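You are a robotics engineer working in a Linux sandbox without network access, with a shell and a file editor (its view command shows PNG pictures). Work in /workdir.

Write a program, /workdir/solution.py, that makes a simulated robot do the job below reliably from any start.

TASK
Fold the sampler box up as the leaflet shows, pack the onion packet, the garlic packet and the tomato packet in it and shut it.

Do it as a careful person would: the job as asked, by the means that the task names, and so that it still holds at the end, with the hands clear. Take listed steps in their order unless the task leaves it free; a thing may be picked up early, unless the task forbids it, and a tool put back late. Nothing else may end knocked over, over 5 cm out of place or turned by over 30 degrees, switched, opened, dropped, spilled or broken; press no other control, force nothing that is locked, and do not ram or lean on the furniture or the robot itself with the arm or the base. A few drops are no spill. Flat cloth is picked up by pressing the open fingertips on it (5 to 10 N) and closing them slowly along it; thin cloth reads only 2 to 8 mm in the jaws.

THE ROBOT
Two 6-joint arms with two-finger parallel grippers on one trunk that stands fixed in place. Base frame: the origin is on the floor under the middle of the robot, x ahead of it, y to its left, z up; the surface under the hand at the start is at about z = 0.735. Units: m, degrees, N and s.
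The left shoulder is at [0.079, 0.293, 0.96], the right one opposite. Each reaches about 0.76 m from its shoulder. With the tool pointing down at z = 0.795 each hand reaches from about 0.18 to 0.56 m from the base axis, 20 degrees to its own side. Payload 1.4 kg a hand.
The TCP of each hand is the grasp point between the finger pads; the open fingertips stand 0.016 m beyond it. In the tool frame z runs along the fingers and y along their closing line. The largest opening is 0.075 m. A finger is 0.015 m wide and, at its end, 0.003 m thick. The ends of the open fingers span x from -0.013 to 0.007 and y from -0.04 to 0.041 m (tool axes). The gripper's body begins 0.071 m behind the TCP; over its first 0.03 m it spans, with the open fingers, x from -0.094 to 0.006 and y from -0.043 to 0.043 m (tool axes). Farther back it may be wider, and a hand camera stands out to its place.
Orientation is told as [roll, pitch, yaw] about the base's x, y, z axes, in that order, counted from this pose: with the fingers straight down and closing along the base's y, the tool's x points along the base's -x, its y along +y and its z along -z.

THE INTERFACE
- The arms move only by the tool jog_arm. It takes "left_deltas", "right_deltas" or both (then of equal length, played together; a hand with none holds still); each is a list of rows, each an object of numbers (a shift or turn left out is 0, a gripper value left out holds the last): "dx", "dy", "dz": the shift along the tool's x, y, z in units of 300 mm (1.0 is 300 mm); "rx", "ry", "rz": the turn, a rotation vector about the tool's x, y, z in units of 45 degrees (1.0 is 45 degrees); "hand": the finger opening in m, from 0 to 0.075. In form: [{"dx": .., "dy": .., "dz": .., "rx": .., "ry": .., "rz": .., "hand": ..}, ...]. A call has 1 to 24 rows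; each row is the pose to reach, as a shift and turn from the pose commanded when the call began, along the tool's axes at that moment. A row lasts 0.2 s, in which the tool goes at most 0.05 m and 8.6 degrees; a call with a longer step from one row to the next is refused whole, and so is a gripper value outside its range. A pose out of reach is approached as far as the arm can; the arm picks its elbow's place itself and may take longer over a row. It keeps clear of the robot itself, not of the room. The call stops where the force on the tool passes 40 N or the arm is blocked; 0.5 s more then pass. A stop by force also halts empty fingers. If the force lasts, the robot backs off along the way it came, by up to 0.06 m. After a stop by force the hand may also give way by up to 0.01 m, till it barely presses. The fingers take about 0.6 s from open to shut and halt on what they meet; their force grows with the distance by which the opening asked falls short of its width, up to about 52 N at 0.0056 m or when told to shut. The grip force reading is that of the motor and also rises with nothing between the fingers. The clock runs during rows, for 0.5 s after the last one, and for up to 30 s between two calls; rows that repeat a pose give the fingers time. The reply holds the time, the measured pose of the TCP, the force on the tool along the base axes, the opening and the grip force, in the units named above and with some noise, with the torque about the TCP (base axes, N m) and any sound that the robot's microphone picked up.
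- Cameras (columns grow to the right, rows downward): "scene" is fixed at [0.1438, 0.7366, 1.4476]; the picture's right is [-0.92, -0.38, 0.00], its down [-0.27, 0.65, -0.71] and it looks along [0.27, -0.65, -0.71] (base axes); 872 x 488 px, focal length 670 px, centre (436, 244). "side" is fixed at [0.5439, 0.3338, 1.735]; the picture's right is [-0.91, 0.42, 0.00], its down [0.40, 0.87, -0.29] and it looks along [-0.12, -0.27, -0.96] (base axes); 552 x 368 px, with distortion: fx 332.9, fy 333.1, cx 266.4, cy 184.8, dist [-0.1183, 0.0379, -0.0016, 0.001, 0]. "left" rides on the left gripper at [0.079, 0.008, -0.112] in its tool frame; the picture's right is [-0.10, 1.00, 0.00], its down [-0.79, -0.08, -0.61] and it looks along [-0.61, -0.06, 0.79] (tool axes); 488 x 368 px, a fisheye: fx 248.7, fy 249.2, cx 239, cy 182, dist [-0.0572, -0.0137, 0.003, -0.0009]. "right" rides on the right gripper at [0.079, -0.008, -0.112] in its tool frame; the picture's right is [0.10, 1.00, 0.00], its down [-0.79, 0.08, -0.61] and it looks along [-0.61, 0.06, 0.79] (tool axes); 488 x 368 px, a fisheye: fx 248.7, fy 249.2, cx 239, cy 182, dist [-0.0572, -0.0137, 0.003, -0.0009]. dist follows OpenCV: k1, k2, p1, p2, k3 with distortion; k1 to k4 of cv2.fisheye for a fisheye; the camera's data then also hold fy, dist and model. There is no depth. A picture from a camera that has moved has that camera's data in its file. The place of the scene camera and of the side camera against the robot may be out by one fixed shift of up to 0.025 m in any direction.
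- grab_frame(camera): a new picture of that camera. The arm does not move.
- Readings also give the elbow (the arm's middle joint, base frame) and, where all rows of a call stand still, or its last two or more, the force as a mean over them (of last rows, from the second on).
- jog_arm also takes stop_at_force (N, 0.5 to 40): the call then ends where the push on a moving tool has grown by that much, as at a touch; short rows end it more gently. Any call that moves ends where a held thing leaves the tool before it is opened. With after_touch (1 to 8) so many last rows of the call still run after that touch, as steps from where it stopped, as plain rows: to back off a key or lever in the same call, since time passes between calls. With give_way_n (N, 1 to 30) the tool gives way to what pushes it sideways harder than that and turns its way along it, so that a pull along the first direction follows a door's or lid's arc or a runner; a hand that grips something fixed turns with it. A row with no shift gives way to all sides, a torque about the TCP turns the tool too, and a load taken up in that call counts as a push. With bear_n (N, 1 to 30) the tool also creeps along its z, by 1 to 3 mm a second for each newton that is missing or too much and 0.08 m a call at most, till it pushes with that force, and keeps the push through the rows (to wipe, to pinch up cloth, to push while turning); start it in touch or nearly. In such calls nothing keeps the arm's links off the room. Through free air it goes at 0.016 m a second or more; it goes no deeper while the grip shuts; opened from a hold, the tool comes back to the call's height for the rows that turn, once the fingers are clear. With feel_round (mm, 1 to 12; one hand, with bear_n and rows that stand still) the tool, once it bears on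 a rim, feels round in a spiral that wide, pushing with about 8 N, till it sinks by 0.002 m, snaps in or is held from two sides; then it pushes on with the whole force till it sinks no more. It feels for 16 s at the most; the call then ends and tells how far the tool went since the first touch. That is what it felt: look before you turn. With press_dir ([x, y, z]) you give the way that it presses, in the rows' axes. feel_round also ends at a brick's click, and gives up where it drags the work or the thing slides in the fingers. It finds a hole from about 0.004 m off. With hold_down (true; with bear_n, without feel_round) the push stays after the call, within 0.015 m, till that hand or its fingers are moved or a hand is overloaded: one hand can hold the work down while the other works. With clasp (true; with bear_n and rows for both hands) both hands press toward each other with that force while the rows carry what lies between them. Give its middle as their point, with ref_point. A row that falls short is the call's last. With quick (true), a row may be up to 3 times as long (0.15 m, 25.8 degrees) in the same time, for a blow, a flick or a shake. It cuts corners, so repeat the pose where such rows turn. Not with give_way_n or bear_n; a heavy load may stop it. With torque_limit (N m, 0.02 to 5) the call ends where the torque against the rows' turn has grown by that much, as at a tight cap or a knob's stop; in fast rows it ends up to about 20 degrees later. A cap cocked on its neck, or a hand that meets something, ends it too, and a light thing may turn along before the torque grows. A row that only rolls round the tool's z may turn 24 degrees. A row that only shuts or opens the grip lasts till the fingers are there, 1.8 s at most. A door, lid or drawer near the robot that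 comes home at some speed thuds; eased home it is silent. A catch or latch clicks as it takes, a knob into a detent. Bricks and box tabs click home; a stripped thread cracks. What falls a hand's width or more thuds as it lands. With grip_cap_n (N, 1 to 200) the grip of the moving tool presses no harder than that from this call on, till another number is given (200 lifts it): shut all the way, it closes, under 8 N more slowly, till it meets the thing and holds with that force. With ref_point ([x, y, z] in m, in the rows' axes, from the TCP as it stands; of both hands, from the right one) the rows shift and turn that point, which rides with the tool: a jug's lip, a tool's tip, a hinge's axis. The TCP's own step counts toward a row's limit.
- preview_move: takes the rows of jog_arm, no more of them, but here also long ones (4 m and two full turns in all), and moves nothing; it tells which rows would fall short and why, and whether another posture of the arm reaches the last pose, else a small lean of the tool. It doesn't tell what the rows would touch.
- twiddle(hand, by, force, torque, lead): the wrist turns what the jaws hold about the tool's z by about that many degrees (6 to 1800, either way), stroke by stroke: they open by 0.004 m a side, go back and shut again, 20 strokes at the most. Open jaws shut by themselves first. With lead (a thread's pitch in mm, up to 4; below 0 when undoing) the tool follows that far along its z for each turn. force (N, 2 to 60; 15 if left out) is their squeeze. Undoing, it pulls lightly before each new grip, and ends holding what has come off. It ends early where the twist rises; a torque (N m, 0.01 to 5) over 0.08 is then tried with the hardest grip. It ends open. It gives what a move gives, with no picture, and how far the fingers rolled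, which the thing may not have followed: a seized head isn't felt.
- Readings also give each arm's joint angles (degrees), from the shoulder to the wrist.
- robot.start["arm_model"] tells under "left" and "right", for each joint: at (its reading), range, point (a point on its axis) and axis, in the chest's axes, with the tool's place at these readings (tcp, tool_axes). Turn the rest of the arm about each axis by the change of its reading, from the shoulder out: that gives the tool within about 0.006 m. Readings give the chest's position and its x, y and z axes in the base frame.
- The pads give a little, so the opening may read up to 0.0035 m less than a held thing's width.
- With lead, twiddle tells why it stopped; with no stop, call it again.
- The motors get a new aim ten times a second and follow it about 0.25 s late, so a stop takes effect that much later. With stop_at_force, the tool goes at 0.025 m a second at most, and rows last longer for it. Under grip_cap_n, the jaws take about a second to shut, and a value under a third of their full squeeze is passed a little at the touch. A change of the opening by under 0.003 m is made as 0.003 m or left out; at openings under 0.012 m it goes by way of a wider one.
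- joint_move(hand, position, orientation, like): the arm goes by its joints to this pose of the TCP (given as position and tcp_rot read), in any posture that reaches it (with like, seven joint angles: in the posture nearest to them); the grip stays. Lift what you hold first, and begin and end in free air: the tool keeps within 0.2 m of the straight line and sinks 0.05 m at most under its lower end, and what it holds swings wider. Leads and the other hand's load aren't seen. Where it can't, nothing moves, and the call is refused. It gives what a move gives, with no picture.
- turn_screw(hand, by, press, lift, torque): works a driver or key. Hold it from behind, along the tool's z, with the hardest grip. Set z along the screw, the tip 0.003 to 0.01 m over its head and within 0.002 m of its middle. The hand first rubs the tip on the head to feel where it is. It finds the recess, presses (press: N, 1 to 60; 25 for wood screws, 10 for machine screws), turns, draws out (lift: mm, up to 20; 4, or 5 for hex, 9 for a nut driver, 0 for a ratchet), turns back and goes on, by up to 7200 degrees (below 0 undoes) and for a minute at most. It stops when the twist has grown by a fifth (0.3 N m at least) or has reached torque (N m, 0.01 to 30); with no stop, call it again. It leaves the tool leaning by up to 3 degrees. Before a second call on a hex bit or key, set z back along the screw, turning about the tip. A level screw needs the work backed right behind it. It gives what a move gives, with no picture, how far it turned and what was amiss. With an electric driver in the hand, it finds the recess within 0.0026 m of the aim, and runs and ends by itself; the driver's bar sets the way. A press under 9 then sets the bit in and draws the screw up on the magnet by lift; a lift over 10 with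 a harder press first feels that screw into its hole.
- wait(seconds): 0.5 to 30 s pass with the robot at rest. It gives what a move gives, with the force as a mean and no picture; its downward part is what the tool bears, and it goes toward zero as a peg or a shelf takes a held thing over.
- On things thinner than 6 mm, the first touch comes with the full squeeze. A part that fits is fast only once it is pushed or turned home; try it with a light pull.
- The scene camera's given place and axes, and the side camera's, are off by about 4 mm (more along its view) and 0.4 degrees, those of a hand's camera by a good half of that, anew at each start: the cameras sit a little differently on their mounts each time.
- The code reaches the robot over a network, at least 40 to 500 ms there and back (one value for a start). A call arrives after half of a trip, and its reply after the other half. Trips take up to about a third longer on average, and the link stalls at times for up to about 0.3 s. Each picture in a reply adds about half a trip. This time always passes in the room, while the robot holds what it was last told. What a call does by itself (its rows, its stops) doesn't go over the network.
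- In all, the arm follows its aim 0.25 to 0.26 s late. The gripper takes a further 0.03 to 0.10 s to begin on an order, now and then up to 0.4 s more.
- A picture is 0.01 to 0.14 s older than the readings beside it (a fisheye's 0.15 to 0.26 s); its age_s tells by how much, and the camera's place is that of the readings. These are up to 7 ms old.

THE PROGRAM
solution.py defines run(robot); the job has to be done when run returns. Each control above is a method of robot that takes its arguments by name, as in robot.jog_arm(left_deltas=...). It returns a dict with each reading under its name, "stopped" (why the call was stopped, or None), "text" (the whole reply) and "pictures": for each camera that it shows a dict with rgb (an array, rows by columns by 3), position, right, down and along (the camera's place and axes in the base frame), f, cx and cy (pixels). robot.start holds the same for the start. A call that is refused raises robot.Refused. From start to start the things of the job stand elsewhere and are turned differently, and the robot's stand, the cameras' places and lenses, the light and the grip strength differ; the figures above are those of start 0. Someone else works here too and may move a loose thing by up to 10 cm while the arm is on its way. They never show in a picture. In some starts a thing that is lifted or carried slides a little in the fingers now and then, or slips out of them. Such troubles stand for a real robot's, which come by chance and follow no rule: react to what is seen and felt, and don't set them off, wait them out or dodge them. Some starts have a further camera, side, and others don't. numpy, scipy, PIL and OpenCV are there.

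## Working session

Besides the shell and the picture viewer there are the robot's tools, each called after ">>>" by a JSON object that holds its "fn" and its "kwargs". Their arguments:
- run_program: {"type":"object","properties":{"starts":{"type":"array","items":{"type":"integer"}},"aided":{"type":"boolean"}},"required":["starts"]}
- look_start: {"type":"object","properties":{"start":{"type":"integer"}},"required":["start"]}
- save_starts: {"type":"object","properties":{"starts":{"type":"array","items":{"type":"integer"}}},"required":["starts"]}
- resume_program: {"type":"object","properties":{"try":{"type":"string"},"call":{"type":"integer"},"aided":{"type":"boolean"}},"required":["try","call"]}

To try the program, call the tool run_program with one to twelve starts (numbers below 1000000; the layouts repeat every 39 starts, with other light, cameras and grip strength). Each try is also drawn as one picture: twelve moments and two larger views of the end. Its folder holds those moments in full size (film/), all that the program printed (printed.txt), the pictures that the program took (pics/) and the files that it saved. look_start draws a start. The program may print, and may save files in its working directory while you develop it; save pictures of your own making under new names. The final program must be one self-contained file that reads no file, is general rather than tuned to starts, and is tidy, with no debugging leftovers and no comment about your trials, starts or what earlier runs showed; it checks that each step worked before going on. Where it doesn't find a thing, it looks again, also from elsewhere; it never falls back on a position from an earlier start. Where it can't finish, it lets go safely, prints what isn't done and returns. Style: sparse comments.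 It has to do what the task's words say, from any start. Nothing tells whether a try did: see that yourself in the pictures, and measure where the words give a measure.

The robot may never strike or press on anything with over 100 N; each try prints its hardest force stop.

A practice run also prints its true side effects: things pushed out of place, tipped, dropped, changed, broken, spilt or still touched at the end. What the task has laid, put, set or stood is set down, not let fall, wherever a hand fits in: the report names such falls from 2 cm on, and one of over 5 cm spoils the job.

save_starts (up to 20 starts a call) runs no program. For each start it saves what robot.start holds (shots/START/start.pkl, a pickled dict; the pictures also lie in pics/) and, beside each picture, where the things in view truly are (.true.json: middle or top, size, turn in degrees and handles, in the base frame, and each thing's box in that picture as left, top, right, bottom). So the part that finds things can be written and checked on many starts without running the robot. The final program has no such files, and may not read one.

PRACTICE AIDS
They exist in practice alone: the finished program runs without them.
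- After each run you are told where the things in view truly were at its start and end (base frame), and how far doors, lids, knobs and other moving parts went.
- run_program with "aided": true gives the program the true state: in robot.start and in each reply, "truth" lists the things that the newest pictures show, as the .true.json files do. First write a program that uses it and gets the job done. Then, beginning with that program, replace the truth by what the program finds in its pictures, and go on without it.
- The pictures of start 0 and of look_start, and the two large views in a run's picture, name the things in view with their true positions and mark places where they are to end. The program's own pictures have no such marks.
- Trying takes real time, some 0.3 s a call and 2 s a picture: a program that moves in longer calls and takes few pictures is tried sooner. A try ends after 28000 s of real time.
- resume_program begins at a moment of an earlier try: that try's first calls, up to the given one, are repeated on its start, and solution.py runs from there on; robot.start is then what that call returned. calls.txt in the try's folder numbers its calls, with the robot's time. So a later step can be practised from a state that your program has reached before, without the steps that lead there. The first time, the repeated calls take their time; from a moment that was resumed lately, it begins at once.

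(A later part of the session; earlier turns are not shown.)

```bash
cd /workdir/dev; cat c_reach.py c_table.py d_moves.py
```

```text
# ---------------------------------------------------------------- reach and clearance

WRIST = mm(-43.7, 0, -166.5)
BODY = np.array([(-18, 22, -88, 28), (-18, -22, -88, 28), (-70, 22, -88, 30), (-70, -22, -88, 30), (-44, 0, -118, 36),
                 (-44, 0, -160, 38), (8, 0, -128, 16), (34, 0, -126, 15), (58, 0, -124, 15), (85, 0, -122, 23)]) / 1000
ARM_RADII = np.array([45, 45, 50, 42, 42, 42, 47, 45, 44]) / 1000
STAND_FRONT, STAND_TOP = 0.162, 0.9


@lru_cache(maxsize=256)
def skin(jaw, finger=0):
    """Points on one finger (1 or -1, by its side in y) or on both, in tool axes."""
    z = np.r_[16:-14:-2.0, -14:-67:-4.0]
    back, thick = np.interp(z, [-60, -42, 16], [-94, -55, -6]), np.interp(z, [-65, -15, 16], [25, 8, 3])
    return np.vstack([np.c_[7 + (back - 7) * u, s * (500 * jaw + thick * v), z]
                      for s in ([finger] if finger else [-1, 1]) for u, v in ((0, 0), (0, 1), (0.5, 1), (1, 1), (1, 0))]) / 1000


def balls(jaw):
    """The hand as spheres: centres in tool axes, and radii."""
    finger = np.array([(0, 2, 8, 9), (-8, 3, -9, 16), (-19, 7, -33, 24), (-16, 12, -58, 24), (-58, 12, -56, 27)]) / 1000
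    return np.vstack([BODY, finger + [0, jaw / 2, 0, 0], finger * [1, -1, 1, 1] - [0, jaw / 2, 0, 0]])


def posture(arm, T):
    """Closed-form joint angles for tool poses T[..., 4, 4], the degrees to spare, and sphere centres along the arm."""
    side = 1 if arm.name == 'right' else -1
    X, Z, W = T[..., :3, 0], T[..., :3, 2], T[..., :3, 3] + T[..., :3, :3] @ WRIST
    foot = np.array([*arm.points[0, :2], arm.points[1, 2]])
    azimuth = np.arctan2(W[..., 1] - foot[1], W[..., 0] - foot[0])
    u = np.stack([np.cos(azimuth), np.sin(azimuth), 0 * azimuth], -1)

    def towards(angle):
        return u * np.sin(angle)[..., None] + EZ * np.cos(angle)[..., None]
    pitch = np.arctan2((Z * u).sum(-1), Z[..., 2]) % (2 * np.pi)
    swing = np.arccos(np.clip(side * (Z * np.cross(EZ, u)).sum(-1), -1, 1))
    n = towards(pitch - np.pi / 2)
    roll = side * np.arctan2(-(np.cross(n, X) * Z).sum(-1), -(n * X).sum(-1))
    S, K = foot + 0.02 * u, W - 0.0739 * towards(pitch)
    r, h = ((K - S) * u).sum(-1), (K - S)[..., 2]
    a, b = 0.264, 0.2522
    cos = (r * r + h * h - a * a - b * b) / (2 * a * b)
    bend = np.arccos(np.clip(cos, -1, 1))
    lift = np.arctan2(r, h) - np.arctan2(b * np.sin(bend), a + b * np.cos(bend))
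    elbow = bend + np.radians(13.76)
    q = np.stack([side * azimuth, lift, elbow, pitch - lift - elbow, swing, roll], -1)
    spare = np.degrees(np.minimum(q - arm.limits[:, 0], arm.limits[:, 1] - q).min(-1))
    spare = np.minimum(spare, np.degrees(bend) - 22 - 100 * np.maximum(cos - 1, 0))
    spare = np.minimum(spare, 68 - np.abs(np.degrees(swing) - 90))
    E = S + a * towards(lift)
    chain = [S + (E - S) * k / 3 for k in (1, 2, 3)] + [E + (K - E) * k / 4 for k in (1, 2, 3, 4)] + [W, W + 0.05 * n]
    return q, spare, np.stack(chain, -2)


def limb(arm, T, jaw):
    """Degrees to spare, and spheres (x, y, z, radius) that cover the arm and its hand, for poses T[..., 4, 4]."""
    _, spare, chain = posture(arm, T)
    hand = balls(jaw)
    centres = np.concatenate([chain, carry(T, hand[:, :3])], -2)
    radii = np.broadcast_to(np.r_[ARM_RADII, hand[:, 3]], centres.shape[:-1])
    stand = (np.maximum(centres[..., 0] - STAND_FRONT, centres[..., 2] - STAND_TOP) - radii)[..., 6:].min(-1)
    return np.minimum(spare, 4 + 800 * stand), np.concatenate([centres, radii[..., None]], -1)


def exerting(arm, T, wrench, jaw):
    """What it costs an arm to exert wrenches at poses T[..., 4, 4], and its spheres as they stand and as commanded."""
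    q, (spare, spheres) = posture(arm, T)[0], limb(arm, T, jaw)
    yielding, share = arm.bearable(q, wrench)
    left, asked = limb(arm, arm.fk(q + yielding), jaw)
    cramped = np.maximum(0.3 - np.linalg.norm(T[..., :2, 3] - arm.points[0, :2], axis=-1), 0) * np.linalg.norm(wrench, axis=-1) / 2
    cost = np.maximum(1 - spare / 25, 0) ** 2 + 2 * (1 - share) + cramped ** 2
    return np.where((spare > 4) & (left > 3), cost, np.inf), np.stack([spheres, asked], -3)


def apart(A, B):
    """Least distance between two sets of spheres."""
    a, b = A[..., :3], B[..., :3]
    square = (a * a).sum(-1)[..., :, None] + (b * b).sum(-1)[..., None, :] - 2 * a @ np.swapaxes(b, -1, -2)
    return (np.sqrt(np.maximum(square, 0)) - A[..., :, None, 3] - B[..., None, :, 3]).min((-1, -2))


def off_card(box, P, radii=0, skip=()):
    """Least distance of points P[..., n, 3] from the box's panels."""
    best = np.full(P.shape[:-2], 1.0)
    for name in NAMES:
        if name not in skip:
            F = box.frames[name]
            local = (P - F[:3, 3]) @ F[:3, :3]
            d = np.hypot(np.maximum(PANELS[name].outside(local), 0), local[..., 2]) - HALF - radii
            best = np.minimum(best, d.min(-1))
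    return best


def hand_off_card(box, T, jaw, skip=(), touch=()):
    """Clearance of a hand from the card. The fingers may meet the panels in `touch`, nothing counts against `skip`."""
    fingers = off_card(box, carry(T, skin(jaw)), 0.001, (*skip, *touch))
    return np.minimum(fingers, off_card(box, carry(T, BODY[:, :3]), BODY[:, 3], skip))


class Table:
    """What else stands on the table: distances from anything at all, and from anything tall."""

    def __init__(self, edge, low, tall):
        self.edge = edge
        self.room, self.headroom = (cv2.distanceTransform(np.uint8(~m), cv2.DIST_L2, 5) * Plan.CELL for m in (low | tall, tall))

    @staticmethod
    def at(grid, P):
        i, j = np.moveaxis(np.clip(Plan.cells(P).round().astype(int), 0, np.array(grid.shape) - 1), -1, 0)
        return grid[i, j]

    def hindrance(self, T, spheres, jaw):
        """inf for strokes T[n, k] in which a finger would miss the table or meet a thing on it, or the arm would."""
        tips = carry(T, np.array([fingertip(jaw, 1), fingertip(jaw, -1)]))
        bad = (tips[..., 2] < TABLE + 0.003) & (tips[..., 0] < self.edge + 0.015)
        bad |= (tips[..., 2] < TABLE + 0.035) & (self.at(self.room, tips) < 0.012)
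        return np.where(bad.any((1, 2)) | (self.overhead(spheres).min(1) < 0), np.inf, 0)

    def overhead(self, spheres):
        return (self.at(self.headroom, spheres) - spheres[..., 3] + 0.15 * (spheres[..., 2] - TABLE) - 0.01).min(-1)

    def clearance(self, box, places):
        """How much room the box would have at each of the places."""
        G, home = planar(places), box.home
        rim, floor = carry(G, home.cloud()[::3]), carry(G, PANELS['floor'].V)
        return np.minimum(np.minimum(self.at(self.room, rim), rim[..., 0] - 0.12).min(-1), floor[..., 0].min(-1) - self.edge + 0.03)


# ---------------------------------------------------------------- strokes
# A stroke is a list of Legs. It is laid out for a box at the origin, and begins and ends in free air.

class Leg(list):
    """Ways that are run in one go. `rest`: seconds to stay after them; `finds`: the range in which the opening must
    then lie; `firm`: press harder, by up to that many newtons, until the hand is down."""

    def __init__(self, ways, rest=0, finds=None, firm=0, **options):
        super().__init__(ways)
        self.rest, self.finds, self.firm, self.options = rest, finds, firm, options

    def moved(self, G):
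        return Leg([way.moved(G) for way in self], self.rest, self.finds, self.firm, **self.options)


def leaning(frame, yaw, out=0, side=0):
    """Tool axes for fingers that point down a frame's z, with the hand leaning toward its y and its x."""
    turn = np.radians(yaw)
    return frame[:3, :3] @ axes([-np.tan(np.radians(side)), -np.tan(np.radians(out)), -1], [np.cos(turn), np.sin(turn), 0])


def tipped(R, point, local=TIP):
    return pose(R, point - R @ local)


def standing(R, point, jaw=0.0):
    """Tool pose with the fingertips over a point and the lowest of them at its height."""
    T = tipped(R, point)
    return shifted(T, EZ * (point[2] - carry(T, skin(jaw))[..., 2].min(-1))[..., None])


def fingertip(jaw, finger):
    return TIP + EY * finger * jaw / 2


class Nip:
    """One fingertip stands on the card behind a crease while the other finger draws the panel up toward it."""

    def __init__(self, box, name, R, spot, stand):
        self.box, self.name, self.R, self.stand = box, name, R, stand
        self.C = box.crease(name)
        self.finger, self.foot = -int(np.sign(R[:, 1] @ self.C[:3, 1])), carry(self.C, [spot, -stand, HALF])

    def way(self, jaw, lean, angle, down, inward=0, lift=0, **more):
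        jaw = round(min(jaw, 0.075), 4)
        tip = fingertip(jaw, self.finger)
        T = tipped(rot(self.C[:3, 0], lean) @ self.R, self.foot, tip)
        T[2, 3] += self.foot[2] - carry(T, skin(jaw, self.finger))[:, 2].min()
        force = -down * EZ - inward * self.C[:3, 1]
        return Way(T, jaw, force, self.box.bent({self.name: angle}), tip, torque=self.C[:3, 0] * lift * jaw, **more)

    def stroke(self, lean, lift, legs):
        angle, last, tip = self.box.angles[self.name], legs[-1][-1], fingertip(0.075, self.finger)
        touch = self.way(0.075, lean, angle, 3, 0, 0.4 * lift, speed=0.015)
        opened = Way(tipped(last.T[:3, :3], carry(last.T, last.at), tip), 0.075, -6 * EZ, last.box, tip)
        return [Leg([touch.free(0.014 * EZ)], speed=0.1), Leg([touch, self.way(0.075, lean, angle, 14, 0, 1.5 * lift)], speed=0.08), *legs,
                Leg([opened, touch.but(torque=0, speed=None), touch.free(0.014 * EZ)], speed=0.1, turn=50, squeeze=200)]


def break_crease(box, name, R, spot):
    """A lying panel is caught by its edge, and rises as the hand leans over."""
    depth, long = PANELS[name].depth, name in ('lid flap', 'inner wall')
    nip, ways = Nip(box, name, R, spot, 0.066 - depth), []
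    catch = [nip.way(0.066, -2.6, 0, 14, 2, -5, order=0.057), nip.way(0.066, -2.6, 0, 22, 5, -4, order=0.054)]
    for angle, share in ((5, 0.6), (15, 1), (25, 0.8), (35, 0.3), (43, 0.1)):
        x, z = nip.stand + depth * np.cos(np.radians(angle)), depth * np.sin(np.radians(angle)) - 2 * HALF
        ways.append(nip.way(np.hypot(x, z), np.degrees(np.arctan2(z, x)), angle, 21 - angle / 12, 5, share * (7 if long else 4.5), order=0.054))
    return nip.stroke(-2.3, -3.3, [Leg(catch, squeeze=15 if long else 12, closing=0.015), Leg(ways, turn=18)])


def fold_over(box, name, R, spot, top):
    """The pad gets behind a raised panel, and the closing jaws lay it over unless its edge would jam on the pad."""
    depth, rest, long = PANELS[name].depth, np.radians(box.angles[name]), name in ('lid flap', 'inner wall')
    first = np.interp(box.angles[name], [35, 80], [-0.04, 0.25])
    stand = min(0.05, (0.069 - depth * np.cos(rest - first)) / np.cos(first))
    last = np.arcsin(min(0.66, 0.62 * depth / stand))
    nip, grasp, ways = Nip(box, name, R, spot, stand), depth * np.sin(rest - first) - stand * np.sin(first), []
    for lean in np.linspace(first, last, 5):
        across = np.arcsin(min(0.9, (grasp + stand * np.sin(lean)) / depth))
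        jaw = stand * np.cos(lean) + depth * np.cos(across)
        ways.append(nip.way(jaw, np.degrees(lean), np.degrees(lean + across), 18, 2.5, 1, order=jaw - 0.006))
    legs = [Leg(ways, speed=0.05, turn=20, squeeze=11 if long else 8, closing=0.03)]
    if across > 0.93:
        angle = np.radians(top)
        jaw = (HALF + stand * np.sin(angle) + 0.0035 * np.cos(angle)) / np.sin(angle - last) - 0.001
        final = nip.way(jaw, np.degrees(last), top, 17, 2.5) if stand > 0.8 * depth else ways[-1].but(order=jaw)
        legs.append(Leg([final], rest=3, squeeze=16 if long else 12, closing=0.03))
    return nip.stroke(np.degrees(first), -1.0 * (first < 0), legs)


def nips(stroke, box, name, *more):
    C = box.crease(name)
    return [((side / 40) ** 2 + abs(spot) * 3, stroke(box, name, leaning(C, yaw, 0, side), spot, *more))
            for yaw in (0, 180) for side in (0, -12, 12, -24, 24) for spot in ((0,) if 'wing' in name else (0, -0.02, 0.02))]


def grasp(box, name, point, tilt, flip):
    """Tool pose that has a panel between the pads at a point of the blank, the fingers tilted off the panel's way down."""
    panel = PANELS[name]
    down = -(PANELS[panel.parent] if 'ear' in name else panel).out
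    along = rot(EZ, tilt) @ down
    return box.frames[name] @ pose(axes(along, flip * np.cross(EZ, along)), mm(*point, 0))


def leading(ways, jaws, squeeze, back=(), **options):
    """Take a panel at the first Way, lead it through the others and then through `back`, and let go."""
    def gripping(ways):
        return [way.but(jaw=0.003, order=0) for way in ways]
    first, last = ways[0].free().but(jaw=jaws[0]), [*ways, *back][-1].free().but(jaw=jaws[1])
    return [Leg([first.free(0.04 * EZ)], speed=0.1), Leg([first]), Leg(gripping([first]), 1, (0.001, 0.014), squeeze=squeeze),
            Leg(gripping(ways[1:]), 1 if back else 0, **options), *([Leg(gripping(back))] if back else []),
            Leg([last, last, last.free(0.035 * EZ)], speed=0.1, squeeze=200)]


def push_ear(box, name, R, top):
    """Closed fingers lead an ear round its crease, and back again until it is at rest."""
    side, s, f = PANELS[name].parent, np.sign(PANELS[name].hinge[0]), PANELS[name].out[1]
    finger = (skin(0) - TIP) @ R.T
    finger = finger[finger[:, 2] < 0.024]
    middle = finger[finger[:, 2] > 0.018].mean(0) * [1, 1, 0]

    def way(angle, off=0.0):
        bent = box.bent({side: np.interp(angle, [0, 60, 120], [max(box.angles[side], 80), 88, 87]), name: angle})
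        F = bent.frames[name]
        point, n = carry(F, mm(s * 130, f * 101, -1.5)), unit(-F[:3, 2] * [1, 1, 0])
        point[2] = TABLE + 0.024
        return Way(tipped(R, point - middle + n * (off - ((finger - middle) @ n).min())), box=bent)
    rest = box.angles[name]
    start, end = way(rest, 0.012), way(0.6 * top - 5, 0.008)
    return [Leg([start.free(0.035 * EZ)], speed=0.1), Leg([start]), Leg([way(a) for a in np.linspace(rest, top, 9)], 1, speed=0.05),
            Leg([way(a) for a in np.linspace(top, 0.6 * top - 5, 4)[1:-1]] + [end, end.free(0.035 * EZ)], speed=0.08)]


def lift_front(box, spot, tilt, flip, upright):
    """The raised inner wall is gripped and carried along until the front wall stands."""
    def way(front, slope, push):
        bent = box.bent({'front wall': front, 'wall top': slope - front, 'inner wall': 0})
        T, F = grasp(bent, 'inner wall', (spot, -155), tilt, flip), bent.frames['front wall']
        return Way(T, force=F[:3, 2] * push, box=bent, at=carry(inv(T) @ F, mm(spot, -116, 0)))
    start = box.angles['front wall']
    ways = [way(front, np.interp(front, [start, start + 20], [max(box.slope('inner wall'), 70), upright]), 5 * (front > start))
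            for front in np.linspace(start, 90, 8)]
    return leading(ways, (0.04, 0.035), 25, [way(50, upright - 15, 0)], speed=0.05)


def roll_front(box, spot, side, yaw):
    """One finger pushes the inner wall up, over and down; then the jaws close on both walls."""
    C = box.crease('front wall')
    finger = -int(np.sign(leaning(C, yaw)[:, 1] @ C[:3, 1]))

    def way(front, top, inner, radius, lean, jaw=None, inward=0, down=0, off=0, **more):
        bent = box.bent({'front wall': front, 'wall top': top, 'inner wall': inner})
        point = carry(bent.frames['inner wall'], mm(spot, -123 - radius, -1.5 - off))
        jaw = round(point[1] + 0.0705, 4) if jaw is None else jaw
        R, tip = rot(C[:3, 0], -lean) @ leaning(C, yaw, 0, side), fingertip(jaw, finger)
        return Way(tipped(R, point, tip), jaw, inward * EY - down * EZ, bent, tip, **more)
    front, top = box.angles['front wall'], box.slope('inner wall') - box.angles['front wall']
    start = way(front, top, 0, 20, 20, 0.05, off=16)
    up = [way(front, top, 0, 20, 20, 0.05), way(62, top + 8, 2, 22, 18, 0.05, 1), way(80, max(top + 12, 50), 5, 24, 14, 0.05, 1.5, 1),
          way(88, 62, 6, 27, 10, 0.05, 1.5, 3), way(89, 75, 9, 29, 7, 0.05, 1.5, 5)]
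    over = [way(89, 92, 10, 30, 5, 0.05, 1, 7), way(89, 95, 22, 30, 3, 0.045, 0, 8), way(89, 95, 36, 31, 0, 0.045, -2, 9)]
    down = [way(89, 96, 52, 35, 0, 0.04, -4, 8), way(89, 96, 60, 43, 0, 0.034, -4, 8)]
    shut, clear = way(90, 90, 90, 39, 0, order=0), way(90, 90, 90, 33, 0, 0.03, off=10)
    return [Leg([start.free(0.04 * EZ)], speed=0.1), Leg([start]), Leg(up, speed=0.04), Leg(over, firm=4, speed=0.04),
            Leg(down, firm=4, speed=0.04), Leg([way(90, 96, 60, 43, 0, None, -1, 1, order=0)], 1, speed=0.03, squeeze=12, closing=0.03),
            Leg([shut], 0.5, speed=0.03, squeeze=24), Leg([shut], 1, (0.004, 0.013), squeeze=38),
            Leg([shut.but(force=-14 * EZ), shut], squeeze=12), Leg([clear, clear, clear.free(0.045 * EZ)], speed=0.1, squeeze=200)]


def press(box, R, point, force):
    way = Way(standing(R, point + TABLE * EZ), box=box)
    return [Leg([way.free(0.015 * EZ)], speed=0.1), Leg([way.but(force=-3 * EZ, speed=0.015)]), Leg([way.but(force=-force * EZ)], 0.5),
            Leg([way, way.free(0.02 * EZ)])]


def raise_back(box, name, top, tilts, flip):
    """The lid is lifted by a wing until the back wall stands."""
    s, ways = np.sign(PANELS[name].hinge[0]), []
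    for angle, tilt in np.linspace((box.angles['back wall'], tilts[0]), (top, tilts[1]), 10):
        bent = box.bent({'back wall': angle})
        ways.append(Way(grasp(bent, name, (s * 120, 193), s * tilt, flip), box=bent))
    return leading(ways, (0.04, 0.035), 15, [w for w in ways[::-1] if w.box.angles['back wall'] > 0.6 * top - 8])


def shut_lid(box, R, spot):
    """Closed fingers push the lid over from behind and press it down."""
    front = -carry(pose(R), skin(0)[skin(0)[:, 2] > -0.01] - TIP)[:, 1].min()

    def way(back, lid, ahead=0.0, down=0.0, off=0.0, **more):
        bent = box.bent({'back wall': back, 'lid': lid})
        F, slope = bent.frames['lid'], np.radians(back + lid)
        point = carry(F, mm(spot, 216, -1.5))
        if back + lid < 90:
            point = carry(F, mm(spot, 244, -1.5)) - 0.028 * EZ
        T = standing(R, point + EY * (off + front * np.sin(max(slope, np.pi / 2))))
        return Way(T, 0, -ahead * EY - down * EZ, bent, **more)
    back, lid = box.angles['back wall'], box.angles['lid']
    start, last = way(back, lid, off=0.015), way(90, 90)
    up = [way(b, lid + (8 - lid) * (b - back) / (88 - back), 1.5) for b in np.linspace(back, 88, 5)]
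    over = [way(89, l, 2 * np.cos(np.radians(l)), 2.5 * np.sin(np.radians(l))) for l in (18, 28, 38)]
    return [Leg([start.free(0.04 * EZ)], speed=0.1), Leg([start]), Leg(up, speed=0.05), Leg(over, speed=0.04), Leg([way(89, 48, 1, 3)], speed=0.03),
            Leg([way(88, 58, 0.5, 3)], speed=0.03), Leg([way(87, 66, 0, 3)], speed=0.03), Leg([way(84, 76, -1, 3)], speed=0.03), Leg([way(84, 84, -1, 3)], speed=0.03),
            Leg([way(90, 90, 0, 4)], speed=0.03), Leg([way(90, 90, 0, 12)], 2), Leg([last, last.free(0.02 * EZ)], speed=0.03)]
```

```bash
cd /workdir/dev; cat e_plan.py f_crew.py devlib.py x5.py old/twist.py
```

```text
# ---------------------------------------------------------------- choosing strokes and places

def other(hand):
    return HANDS[1 - HANDS.index(hand)]


HOLD_AXES = [(0.0, leaning(np.eye(4), yaw)) for yaw in range(0, 360, 45)]
HOLD_AXES += [((lean / 75) ** 2, rot(EZ, way) @ leaning(np.eye(4), yaw, lean))
              for lean in (18, 35) for way in range(0, 360, 45) for yaw in range(0, 360, 45)]


class Holds:
    """Poses at which the second hand may pin the card down with a force, or else stand in the way of the box."""

    def __init__(self, poses, costs, down):
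        self.poses, self.costs, self.down = np.array(poses), np.array(costs), down

    def cleared(self, states):
        flat, hand = [n for n in NAMES if all(abs(b.angles.get(m, 0)) < 4 for b in states for m in lineage(n))], balls(0)
        clear = np.min([off_card(box, carry(self.poses, hand[:, :3]), hand[:, 3], flat + ([] if self.down else STANDING)) for box in states], 0)
        return Holds(self.poses[clear > 0.003], (self.costs + np.maximum(1 - clear / 0.02, 0) ** 2 / 3)[clear > 0.003], self.down)


def pins(xs, ys, down):
    R = np.array([R for _, R in HOLD_AXES])
    return Holds(np.concatenate([standing(R, mm(x, y, 3) + TABLE * EZ) for x in xs for y in ys]),
                 [cost for cost, _ in HOLD_AXES] * len(xs) * len(ys), down)


def backstops():
    poses, costs = [], []
    for x, yaw, lean, side in itertools.product((-25, 0, 25), range(0, 360, 45), (22, 35, 48), (-20, 0, 20)):
        T = standing(leaning(np.eye(4), yaw, -lean, side), mm(x, 0, 12) + TABLE * EZ)
        P = carry(T, skin(0))
        poses.append(shifted(T, -EY * (0.0725 + P[P[:, 2] < TABLE + 0.052, 1].max())))
        costs.append((lean / 120) ** 2 + (side / 70) ** 2 + abs(x) / 200)
    return Holds(poses, costs, 0)


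class Task:
    """Strokes that would each do one step, and the ways in which the other hand may hold the box meanwhile."""

    def __init__(self, touch, strokes, holds=None):
        self.name, self.strokes, costs, keys = touch[0], [], [], []
        for cost, legs in strokes:
            ways = [way for leg in legs for way in leg]
            clear = min(hand_off_card(w.box, w.T, w.jaw, touch=touch) for w in ways[1::2])
            if clear > 0.002:
                self.strokes.append(legs)
                costs.append(cost + 0.6 * max(1 - clear / 0.012, 0) ** 2)
                work = [way for leg in legs[2:-1] for way in leg]
                far = max(work, key=lambda w: gap(ways[1].T, w.T)[1] / 300 + gap(ways[1].T, w.T)[0])
                keys.append([ways[0].free(0.045 * EZ), ways[-1].free(0.035 * EZ), ways[1], work[len(work) // 4],
                             work[len(work) // 2], far, max(work, key=lambda w: np.linalg.norm(w.force))])
        self.costs, self.rated, self.pairs = np.array(costs), {}, {}
        self.T, self.wrench = (np.array([[getattr(w, k) for w in ways] for ways in keys]) for k in ('T', 'wrench'))
        if keys:
            self.jaw, self.holds = keys[0][2].jaw, holds and holds.cleared([w.box for w in keys[0][2:6]])

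    def pair_costs(self, i):
        """What each hold costs beside one stroke, by the distance between the two hands."""
        if i not in self.pairs:
            def spheres(T, jaw):
                return np.concatenate([carry(T, balls(jaw)[:, :3]), np.broadcast_to(balls(jaw)[:, 3:], T.shape[:-2] + (20, 1))], -1)
            between = apart(spheres(self.holds.poses, 0), spheres(self.T[i], self.jaw).reshape(-1, 4))
            self.pairs[i] = np.where(between > 0.02, self.holds.costs + np.maximum(1 - between / 0.06, 0) ** 2, np.inf)
        return self.pairs[i]

    def options(self, crew, place, limit=2.5):
        """For the box at a place: (cost, hand, stroke's number, hold) for the best few strokes, cheapest first."""
        G, found = planar(place), []
        for hand, arm in crew.arms.items() if self.strokes else ():
            T = G @ self.T
            near = np.flatnonzero(posture(arm, T)[1].min(1) > 4)
            if not len(near):
                continue
            wrench = (self.wrench[near].reshape(-1, 3) @ G[:3, :3].T).reshape(len(near), -1, 6)
            costs, spheres = exerting(arm, T[near], wrench, self.jaw)
            costs = costs.max(1) + self.costs[near] + crew.table.hindrance(T[near], spheres[:, :, 0], self.jaw)
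            ranks = [k for k in np.argsort(costs)[:6] if costs[k] < limit]
            helper, holds = crew.arms[other(hand)], self.holds
            if not holds:
                parked = limb(helper, crew.parks[helper.name], 0.075)[1]
                found += [(costs[k], hand, near[k], None) for k in ranks if apart(spheres[k], parked).min() > 0.02]
            elif ranks and len(holds.poses):
                H = G @ holds.poses
                spare = np.minimum(posture(helper, H)[1], posture(helper, shifted(H, 0.06 * EZ))[1])
                reach = np.where(spare > 4, np.maximum(1 - spare / 25, 0) ** 2, np.inf)
                for k in ranks:
                    rough = reach + self.pair_costs(near[k])
                    few = np.argsort(rough)[:90:2]
                    few = few[rough[few] + costs[k] < min([limit] + [f[0] + 0.3 for f in found])]
                    if not len(few):
                        continue
                    effort, pinning = exerting(helper, H[few], np.r_[-1.15 * holds.down * EZ, 0, 0, 0], 0)
                    between = apart(pinning, np.swapaxes(spheres[k], 0, 1).reshape(2, -1, 4)).min(1)
                    between = np.minimum(between, apart(limb(helper, shifted(H[few], 0.06 * EZ), 0)[1], spheres[k, :2, 0].reshape(-1, 4)))
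                    total = costs[k] + effort + holds.costs[few] + np.maximum(1 - between / 0.06, 0) ** 2
                    total += crew.table.hindrance(H[few, None], pinning[:, :1], 0) + np.where(between > 0.02, 0, np.inf)
                    found += [(total[j], hand, near[k], holds.poses[few[j]]) for j in np.argsort(total)[:2] if total[j] < limit]
        return sorted(found, key=lambda f: f[0])

    def cost(self, crew, place):
        key = tuple(np.round(place, 3))
        if key not in self.rated:
            self.rated[key] = min([f[0] for f in self.options(crew, place)], default=9)
        return self.rated[key]


def nip_task(box, name, top):
    box, touch = box.home, [name, PANELS[name].parent]
    if name == 'inner wall':
        box, touch = box.bent({'wall top': 0, name: box.slope(name) - box.angles['front wall']}), touch + ['front wall']
    return Task(touch, nips(break_crease, box.bent({name: 0}), name) if box.angles[name] < 4.5 else nips(fold_over, box, name, top))


def ear_task(box, name, top):
    strokes = [((lean / 45) ** 2, push_ear(box.home, name, rot(EZ, way) @ leaning(np.eye(4), yaw, lean), top))
               for lean, way in [(0, 0)] + [(18, way) for way in range(0, 360, 90)] for yaw in range(0, 360, 45)]
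    return Task([name], strokes, pins((-60, 0, 60), (-140, -95, -35, 35, 95, 150, 215), 12))


def lift_task(box):
    strokes = [((tilt / 60) ** 2 + abs(spot) / 300 + (100 - upright) / 80, lift_front(box.home, spot, tilt, flip, upright))
               for spot, tilt, flip, upright in itertools.product((-40, 0, 40), (-25, 0, 25), (1, -1), (85, 100))]
    return Task(['inner wall', 'wall top'], strokes, pins((-45, 0, 45), (-15, 12), 20))


def roll_task(box):
    strokes = [((side / 40) ** 2 + abs(spot) / 300, roll_front(box.home, spot, side, yaw))
               for spot in (-15, 0, 15) for side in (-15, 0, 15) for yaw in (0, 180)]
    return Task([*FRONT, 'floor'], strokes, pins((-60, -30, 0, 30, 60), (15, 40), 18))


def click_task(box):
    return Task(FRONT, [((lean / 40) ** 2 + (side / 40) ** 2 + abs(x) / 300, press(box.home, leaning(np.eye(4), yaw, lean, side), mm(x, -64.5, 50), 25))
                        for x, yaw, lean, side in itertools.product((-30, 0, 30), (90, 270), (0, 15, -15), (0, 15, -15))])


def back_task(box):
    strokes = [((84 - top) / 60 + (top + b - a) / 400, raise_back(box.home, side + ' lid wing', top, (a, top + b), flip))
               for top, side, a, b, flip in itertools.product((84, 66), SIDES, (-10, 15), (-38, -22, -6), (1, -1))]
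    return Task(['left lid wing', 'right lid wing'], strokes, pins((-60, -20, 20, 60), (10, 35), 16))


def shut_task(box):
    strokes = [((lean / 50) ** 2 + (side / 40) ** 2 + abs(x) / 300, shut_lid(box.home, leaning(np.eye(4), yaw, lean, side), x))
               for x, yaw, lean, side in itertools.product((-30, 0, 30), (0, 90, 180, 270), (5, 20), (0, 15, -15))]
    return Task(['lid', 'lid flap'], strokes, backstops())


def slide_task(box, route):
    """Grip a raised side and lead the box along a row of places."""
    G, strokes = inv(planar(box.place)), []
    for side, s in SIDES.items():
        name = side + ' side'
        if box.angles[name] > 55:
            boxes = [Box(G @ Box.lying(*place).T, {**box.angles, name: max(86, box.angles[name])}) for place in route]
            for y, tilt, flip in itertools.product((-25, 0, 25), (-25, 0, 25), (1, -1)):
                ways = [Way(grasp(b, name, (s * 129, y), tilt, flip), box=b) for b in boxes]
                strokes.append(((tilt / 70) ** 2 + abs(y) / 300, leading(ways, (0.044, 0.04), 25, speed=0.05, turn=20)))
    return Task(['left side', 'right side'], strokes)


PLACES = np.mgrid[0.31:0.54:0.035, -0.1:0.37:0.045, -180:180:18].reshape(3, -1).T


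def shift_to(place, targets):
    step = targets - place
    step[..., 2] = wrap(step[..., 2])
    return step


def route_to(table, box, target):
    """Places along which the box gets to a target without meeting anything, or None."""
    share = np.linspace(0, 1, 9)[:, None]
    least = min(0.018, table.clearance(box, box.place)) - 0.003
    for bow in ((0, 0), (0, 0.04), (-0.03, 0.04), (0.03, 0.04), (0, 0.09), (-0.04, 0.09), (0.04, 0.09), (0, 0.14)):
        route = box.place + share * shift_to(box.place, target) + np.sin(np.pi * share) * [*bow, 0]
        if table.clearance(box, route).min() >= least:
            return route


def stations(crew, tasks, later=()):
    """Places for the box at which at least one of the tasks goes well, the best for all of them first."""
    places = PLACES[crew.table.clearance(crew.box, PLACES) > 0.022]
    step = shift_to(crew.box.place, places)
    effort, found = np.hypot(step[:, 0], step[:, 1]) + (step[:, 2] / 130) ** 2, []
    for i in np.argsort(effort):
        if found and effort[i] > min(found)[0] - 0.45 * len(tasks) - 0.1 * len(later):
            break
        costs = np.array([task.cost(crew, places[i]) for task in tasks])
        if costs.min() < 1.8:
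            total = effort[i] + np.minimum(costs, 1.4).sum() + max(costs.min() - 0.7, 0) * 2
            if not found or total < min(found)[0]:
                total += 0.35 * sum(min(task.cost(crew, places[i]), 1.4) for task in later)
            else:
                total += 0.49 * len(later)
            found.append((total, i))
    return [places[i] for _, i in sorted(found)]


# ---------------------------------------------------------------- getting about

def facing(arm, point):
    """Axes over a point with y toward the arm's foot and z up."""
    y = unit(np.r_[arm.points[0, :2] - point[:2], 0])
    return pose(np.column_stack([np.cross(y, EZ), y, EZ]), point)


class Crew:
    """Both hands at the table: where things are, and how the arms get about between them."""

    def __init__(self, robot):
        self.rig = Rig(robot)
        self.arms = self.rig.arms
        self.box = self.table = None
        self.extra = np.zeros(3)
        self.parks = {h: pose(rot(EZ, s * 5) @ DOWN, (0.3, s * 0.33, TABLE + 0.24)) for h, s in zip(HANDS, (1, -1))}

    def room_for(self, hand, T, jaw, box=None):
        """Clearance of a hand in free air, from the table's things and from the card."""
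        spare, spheres = limb(self.arms[hand], T, jaw)
        low = np.minimum((spheres[..., 9:, :] @ [0, 0, 1, -1]).min(-1) - TABLE - 0.03, (spare - 3) / 800)
        if self.table:
            low = np.minimum(low, self.table.overhead(spheres))
        return low if self.box is None else np.minimum(low, hand_off_card(box or self.box, T, jaw) - 0.008)

    def travel(self, speed=0.25, **goals):
        """Bring hands to Ways in free air, round each other and over the card."""
        stations, jaws = [], []
        for h, arm in self.arms.items():
            way = goals.get(h) or Way(arm.goal, arm.jaw)
            via = [shifted(T, 0.09 * EZ) for T in (arm.goal, way.T)] + [self.parks[h]]
            q, spare, _ = posture(arm, np.array(via))
            end = arm.reaching(way.T, posture(arm, way.T)[0]) if h in goals else arm.q_goal
            stations.append([arm.q_goal, end] + [v - arm.offset for v in q[spare > 0]])
            jaws.append(max(arm.jaw, way.jaw))
        legs = {}

        def leg(k, i, j):
            if (k, i, j) not in legs:
                arm = self.arms[HANDS[k]]
                T = np.array([arm.fk(q + arm.offset) for q in np.linspace(stations[k][i], stations[k][j], 14)])
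                room = self.room_for(HANDS[k], T, jaws[k])
                legs[k, i, j] = limb(arm, T, jaws[k])[1], room.min() >= min(0, room[0], room[-1]) - 0.002
            return legs[k, i, j]
        queue, done = [(0, [(0, 0)])], set()
        while queue:
            cost, route = heapq.heappop(queue)
            if route[-1] in done:
                continue
            if len(route) > 1:
                (A, free_a), (B, free_b) = (leg(k, route[-2][k], route[-1][k]) for k in (0, 1))
                between = apart(A, B)
                if not (free_a and free_b and between.min() >= min(0.03, between[0], between[-1]) - 0.003):
                    continue
            if route[-1] == (1, 1):
                break
            done.add(route[-1])
            for node in np.ndindex(len(stations[0]), len(stations[1])):
                length = [np.abs(stations[k][node[k]] - stations[k][route[-1][k]]).max() for k in (0, 1)]
                heapq.heappush(queue, (cost + 0.1 + max(length) + 0.2 * sum(length), route + [node]))
        else:
            raise Trouble('no clear way for the arms')
        steps = {h: [] for h in HANDS}
        for arm in self.arms.values():
            arm.lag = LAG.copy()
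        for a, b in zip(route, route[1:]):
            span = max(np.abs((stations[k][b[k]] - stations[k][a[k]]) * [0.5, 0.5, 0.4, 0.3, 0.3, 0.3]).max() for k in (0, 1))
            s = np.linspace(0, 1, int(span / speed * 7) + 3)[1:]
            for k, h in enumerate(HANDS):
                jaw = goals[h].jaw if h in goals else self.arms[h].jaw
                steps[h] += [(stations[k][a[k]] + (stations[k][b[k]] - stations[k][a[k]]) * u, jaw, np.zeros(6))
                             for u in s + 0.6 * s * (1 - s) * (2 * s - 1)]
        self.rig.follow(steps)

    def viewpoint(self, hand, point, roll=0, height=0.17, lean=(0, 0), avoid=None):
        """A pose in easy reach from which a hand's camera has the point well in its picture."""
        arm = self.arms[hand]
        frame = facing(arm, point)
        options = []
        for back in np.arange(0, 0.4, 0.02):
            for out in (0, 12, 24):
                R = leaning(frame, 90 + roll, lean[0] + out, lean[1])
                T = pose(R, point + height * EZ + (back + 0.3 * height - 0.03) * frame[:3, 1])
                options.append((back + out / 300, T))
        T = np.array([T for _, T in options])
        spare, spheres = limb(arm, T, 0.075)
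        score = np.minimum(spare, 12) / 20 - [c for c, _ in options] + 10 * np.minimum(self.room_for(hand, T, 0.075), 0)
        if avoid is not None:
            score += 20 * np.minimum(apart(spheres, avoid) - 0.05, 0)
        return Way(T[score.argmax()], 0.075)

    def survey(self):
        """Find the blank, and take from views of it how the arms and cameras truly stand."""
        rig = self.rig
        for h, arm in self.arms.items():
            rig.jump(h, shifted(arm.tool, 0.01 * EZ))
        near = [rig.picture(h) for h in HANDS]
        self.travel(**{h: Way(self.parks[h], 0.075) for h in HANDS})
        cams = [rig.picture(c) for c in rig.cameras]
        box, score = locate(near + cams, Box.lying(0.4, 0.1, 0), range(-180, 180, 6), 0.6)
        self.box = box
        middle = carry(box.T, mm(0, 50, 0))
        for h in HANDS:
            for roll, height, lean in ((0, 0.2, (0, 0)), (70, 0.13, (5, 15)), (-70, 0.13, (5, -15)), (0, 0.11, (20, 0))):
                park = self.parks[other(h)]
                view = self.viewpoint(h, middle, roll, height, lean, limb(self.arms[other(h)], park, 0.075)[1])
                self.travel(**{h: view, other(h): Way(park, 0.075)})
                cams.append(rig.picture(h))
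        box, _ = fit(cams, box, reaches=(24, 16, 10, 6, 4, 3, 2, 2), sway=(0.0015, 0.005), arms=list(self.arms.values()))
        rig.places = {c: cam.T for c, cam in zip(rig.cameras, cams)}
        self.box = box
        return cams

    def look(self, loose=(), hands=HANDS):
        cams = [self.rig.picture(c) for c in (*hands, 'scene')]
        self.box, agree = fit(cams, self.box, loose, reaches=(16, 10, 6, 4, 3, 2))
        return cams

    def approach(self, task):
        """Bring the hands over the start of the best stroke, and aim it by a last look."""
        tried = 0
        for _ in range(6):
            place = self.box.place
            options = task.options(self, place, 4)[tried:]
            if not options:
                break
            _, hand, i, hold = options[0]
            G, first = planar(place), task.strokes[i][0][0]
            helper = Way(self.parks[other(hand)], 0.075) if hold is None else Way(shifted(G @ hold, 0.06 * EZ))
            self.travel(**{hand: first.moved(G).free(0.045 * EZ), other(hand): helper})
            self.look(hands=[hand])
            d, a = gap(G, planar(self.box.place))
            if d + a / 300 > 0.02:
                continue
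            G = planar(self.box.place)
            legs = [leg.moved(G) for leg in task.strokes[i]]
            hold = None if hold is None else Way(G @ hold, 0, -task.holds.down * EZ)
            ways = [way for leg in legs for way in leg]
            if self.rig.allowed(**self.paths(hand, ways[::len(ways) // 25 + 1], hold)):
                return hand, legs, hold
            tried += 1
        raise Trouble('no way to get at the %s' % task.name)

    @staticmethod
    def paths(hand, ways, hold):
        if hold is None:
            return {hand: ways}
        return {hand: ways, other(hand): [hold.but(force=hold.force - w.force * [0.4, 0.4, 0]) for w in ways]}

    def perform(self, task):
        hand, legs, hold = self.approach(task)
        self.rig.move(**legs[0].options, **self.paths(hand, legs[0], hold and hold.free(0.012 * EZ)))
        for h in self.paths(hand, [], hold):
            self.arms[h].learn()
        if hold:
            self.rig.move(0.08, **{other(hand): [hold.but(force=0.2 * hold.force, speed=0.015), hold]})
        for leg in legs[1:]:
            self.run(hand, leg, hold)
        clear = {hand: [legs[-1][-1].free(0.015 * EZ), legs[-1][-1].free(0.035 * EZ)]}
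        if hold:
            clear[other(hand)] = [hold.free(), hold.free(0.06 * EZ)]
        self.rig.move(0.12, **clear)
        return hand

    def run(self, hand, leg, hold):
        arm, last = self.arms[hand], leg[-1]
        self.extra = self.extra * (1 if leg.firm else 0)
        self.rig.move(**{'speed': 0.06, **leg.options}, **self.paths(hand, [w.but(force=w.force + self.extra) for w in leg], hold))
        for _ in range(4 if leg.firm else 0):
            short = (carry(last.T, last.at) - carry(arm.tool, last.at))[2]
            if short > -0.003:
                break
            self.extra = np.clip(self.extra + 190 * short * EZ, -leg.firm, leg.firm)
            self.rig.move(0.04, **self.paths(hand, [last.but(force=last.force + self.extra)], hold))
        if leg.rest:
            self.rig.rest(leg.rest)
        if leg.finds and not leg.finds[0] < self.arms[hand].opening < leg.finds[1]:
            raise Trouble('the %s hand missed its grip' % hand)

    def recover(self):
        """Open both hands, draw them off whatever they touch, and make sure of their commanded poses."""
        for h, arm in self.arms.items():
            for step in range(5):
                low = arm.tool[2, 3] < TABLE + 0.13
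                with contextlib.suppress(Trouble):
                    if low and step == 0 and 0.0015 < arm.opening < 0.07:
                        self.rig.move(0.08, squeeze=200, **{h: [Way(arm.tool, min(arm.opening + 0.02 + 0.05 * (arm.opening > 0.014), 0.075))] * 2})
                    elif low and step:
                        self.rig.move(0.08, **{h: [Way(arm.tool, arm.jaw).back(0.04)]})
        for _ in range(3):
            with contextlib.suppress(Trouble):
                self.travel(**{h: Way(self.parks[h], 0.075) for h in HANDS})
                break
        for h, arm in self.arms.items():
            if not arm.synced:
                self.rig.jump(h, shifted(arm.tool, 0.01 * EZ))

    def slide(self, target):
        """Bring the box to a place, or a part of the way there; tells whether there was a way."""
        route = route_to(self.table, self.box, target)
        for count in (9, 6, 4) if route is not None else ():
            task = slide_task(self.box, route[:count])
            if task.options(self, self.box.place):
                hand = self.perform(task)
                self.box = Box.lying(*route[count - 1], self.box.angles)
                self.look(hands=[hand])
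                return count
        return 0

    def prepare(self, tasks, later=()):
        """The task that goes best, after the box has been brought to where one goes well."""
        for good in (0.9, 1.3, 1.8, 2.5):
            best = min(tasks, key=lambda task: task.cost(self, self.box.place))
            if best.cost(self, self.box.place) < good:
                break
            for target in stations(self, tasks, later)[:12]:
                if np.abs(shift_to(self.box.place, target) * [1, 1, 0.003]).max() > 0.012 and self.slide(target):
                    break
        return best


import pickle,builtins,time
SHORT={'left side':'LS','right side':'RS','left back ear':'LB','right back ear':'RB','left front ear':'LF','right front ear':'RF','front wall':'F','wall top':'T','inner wall':'I','back wall':'B','lid':'L','left lid wing':'LW','right lid wing':'RW','lid flap':'P'}
TRUTH={};FRESH=[]
I=lambda v:','.join(str(int(round(x))) for x in v)
def tangles(): return {n:TRUTH['sampler box '+n]['now'] for n in SHORT if 'sampler box '+n in TRUTH}
def tbox():
    t=TRUTH['sampler box'];return Box.lying(*t['centre'][:2],t['yaw'],{**dict.fromkeys(SHORT,0.),**tangles()})
def astr(a): return ' '.join(f'{SHORT[k]}{round(v)}'+'?'*('sampler box '+k not in FRESH) for k,v in a.items() if abs(v)>=1)
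def show(rig,tag,hands=HANDS):
    b=TRUTH.get('sampler box')
    print(tag,astr(tangles()),'|',b and I(list(np.array(b['centre'])*1000)+[b['yaw'],b['tilt']]),*['%s e%s'%(h[0].upper(),I((rig.arms[h].tool-rig.arms[h].goal)[:3,3]*1000)) for h in hands])
LOG=[];CAMS=[]
_take=Rig.take
def take(self,reply):
    r=_take(self,reply)
    TRUTH.update({t['name']:t for t in reply.get('truth',[])});FRESH[:]=[t['name'] for t in reply.get('truth',[])]
    LOG.append(dict(r={k:v for k,v in reply.items() if k not in('pictures',)},arms={h:dict(q=a.q,qc=a.q_cmd,qg=a.q_goal,way=a.way,w=a.wrench,tool=a.tool,goal=a.goal) for h,a in self.arms.items()}))
    return r
Rig.take=take
_picture=Rig.picture
def picture(self,camera):
    c=_picture(self,camera)
    CAMS.append(dict(name=camera,T=c.T.copy(),links=c.links,mount=getattr(c,'mount',None),truth=dict(TRUTH),t=self.reply['t']))
    return c
Rig.picture=picture
LOGF=open('log.txt','w')
def print(*a,**k):
    builtins.print(*a,file=LOGF,flush=True,**k)
def run(robot):
    import traceback
    np.set_printoptions(precision=1,suppress=True,linewidth=200)
    TRUTH.update({t['name']:t for t in robot.start.get('truth',[])})
    try: main(robot)
    except Exception: print(traceback.format_exc()[-900:])
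    finally: pickle.dump((dict(robot.start,pictures=None),LOG,CAMS),open('log.pkl','wb'))
def resume(robot):
    crew=Crew(robot);d=STATE
    for h,arm in crew.arms.items(): arm.offset,arm.seat=np.array(d[h][0]),np.array(d[h][1])
    crew.rig.places={k:np.array(v) for k,v in d['places'].items()};crew.box=Box.lying(*d['place'],d['angles'])
    if gap(crew.arms['left'].tool,crew.arms['right'].tool)[0]<.3: crew.recover()
    else:
        for h,arm in crew.arms.items(): crew.rig.jump(h,shifted(arm.tool,.01*EZ))
    return crew
def mark(crew,tag):
    d={h:(a.offset.tolist(),a.seat.tolist()) for h,a in crew.arms.items()};d.update(places={k:v.tolist() for k,v in crew.rig.places.items()},place=crew.box.place.tolist(),angles={k:float(v) for k,v in crew.box.angles.items()})
    open('state_%s.py'%tag,'w').write('STATE=%r\n'%d);print('mark',tag,'t',crew.rig.reply['t'])
_approach=Crew.approach
def approach(crew,task):
    t0=time.process_time();hand,legs,hold=r=_approach(crew,task);Rb=crew.box.T[:3,:3];T=legs[1][0].T;crew.before=tangles()
    print('>',task.name,hand,'z',I(T[:3,2]@Rb*100),'x',I(T[:3,0]@Rb*100),'hold',hold and I(carry(inv(crew.box.T)@hold.T,TIP)*1000),'err',I((crew.box.place-tbox().place)*[1e3,1e3,1]) if TRUTH else '','t',crew.rig.reply['t'],'cpu %.1f'%(time.process_time()-t0))
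    return r
Crew.approach=approach
_run=Crew.run;VERBOSE=[1]
def run_leg(crew,hand,leg,hold):
    n=len(LOG)
    try: _run(crew,hand,leg,hold)
    finally:
        arm,w,Rb=crew.arms[hand],leg[-1],crew.box.T[:3,:3];now=tangles()
        snd=[l for e in LOG[n:] for l in e['r']['text'].splitlines() if 'heard' in l]
        if VERBOSE[0] or snd: print('   jaw %.1f/%.1f'%(arm.opening*1e3,w.jaw*1e3),'e',I((carry(arm.tool,w.at)-carry(w.T,w.at))@Rb*1e3),'F',I(arm.force@Rb),'x',I(crew.extra@Rb),'lag',round(gap(arm.seen,arm.cmd)[0]*1e3),astr({k:v for k,v in now.items() if abs(v-crew.before.get(k,0))>2}),*snd)
Crew.run=run_leg
def true_table(edge,far=.66):
    t=TRUTH.get('packet tray') or dict(centre=TRUTH['garlic packet']['centre'],yaw=TRUTH['garlic packet']['yaw']-90)
    P=(np.stack([Plan.X,Plan.Y,Plan.X*0],-1)-t['centre'])@rot(EZ,t['yaw'])
    return Table(edge,(abs(P[...,0])<.067)&(abs(P[...,1])<.147),Plan.X>far)
_slide=Crew.slide
def slide_(crew,target):
    v=VERBOSE[0];VERBOSE[0]=0;r=_slide(crew,target);VERBOSE[0]=v;crew.box=crew.box.bent(tangles())
    if r: print('  slid',r,I(target*[1e3,1e3,1]),'->',I(tbox().place*[1e3,1e3,1]))
    return r
Crew.slide=slide_
def do(crew,tasks,verbose=1,later=()):
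    ok=True
    try:
        t0=time.process_time();task=crew.prepare(tasks,later);VERBOSE[0]=verbose
        if time.process_time()-t0>3: print('  planning %.0f s'%(time.process_time()-t0))
        crew.perform(task)
    except Trouble as e: print('!',str(e)[:110],astr(tangles()));crew.recover();ok=False
    crew.box=crew.box.bent(tangles());show(crew.rig,'  =',[]);return ok
def fold(crew,names,top,goal,tries=5,verbose=0):
    for k in range(tries):
        todo=[n for n in names if crew.box.slope(n)<goal]
        if todo: do(crew,[nip_task(crew.box,n,top) for n in todo],verbose)
def ears(crew,verbose=0):
    for k in range(7):
        todo=[n for n in NAMES if 'ear' in n and crew.box.angles[n]<(60 if 'front' in n else 86)]
        if todo: do(crew,[ear_task(crew.box,n,135 if 'front' in n else 170) for n in todo],verbose)
def main(robot):
    crew=resume(robot);crew.rig.picture('scene');crew.table=true_table(.217);crew.box=crew.box.bent(tangles())
    ears(crew,1);mark(crew,'ears')
    if min(crew.box.angles[n] for n in NAMES if 'ear' in n)<55: return
    fold(crew,['inner wall'],145,50,4);mark(crew,'inner')
    if not do(crew,[lift_task(crew.box)],0,[roll_task(crew.box.bent({'front wall':40,'wall top':38}))]): return
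    mark(crew,'lift')
    if not do(crew,[roll_task(crew.box)]): return
    do(crew,[click_task(crew.box)],0);mark(crew,'click')
def twist_ear(box, name, radius, tilts, flip, top):
    side, s, f = PANELS[name].parent, np.sign(PANELS[name].hinge[0]), PANELS[name].out[1]
    ways, states = [], np.linspace((87, box.angles[name], tilts[0]), (87, top, tilts[1]), 9)
    states[0, 0] = max(box.angles[side], 76)
    for lean, angle, tilt in states:
        bent = box.bent({side: lean, name: angle})
        ways.append(Way(grasp(bent, name, (s * 129, f * (65.7 + radius)), s * f * tilt, flip), box=bent))
    ways[0].box = box
    return leading(ways, (0.036, 0.022), 15, [w for w in ways[::-1] if w.box.angles[name] > 0.6 * top - 5])


def ear_task(box, name):
    rest, radius, strokes = box.angles[name], 1000 * PANELS[name].depth - 11, []
    tops = (125, 90) if 'front' in name else (148, 125, 90)
    for top, a, b, flip in itertools.product(tops, (-10, 20), (-10, 12, 30), (1, -1)):
        if top == tops[0] or 0.6 * (top - 12) > rest + 20:
            cost = (a / 70) ** 2 + (b / 80) ** 2 + abs(a - b) / 200 + (tops[0] - top) / 60
            strokes.append((cost, twist_ear(box.home, name, radius, (a, b), flip, top)))
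    return Task([name], strokes, pins((-60, 0, 60), (-140, -95, -35, 35, 95, 150, 215), 14))
```

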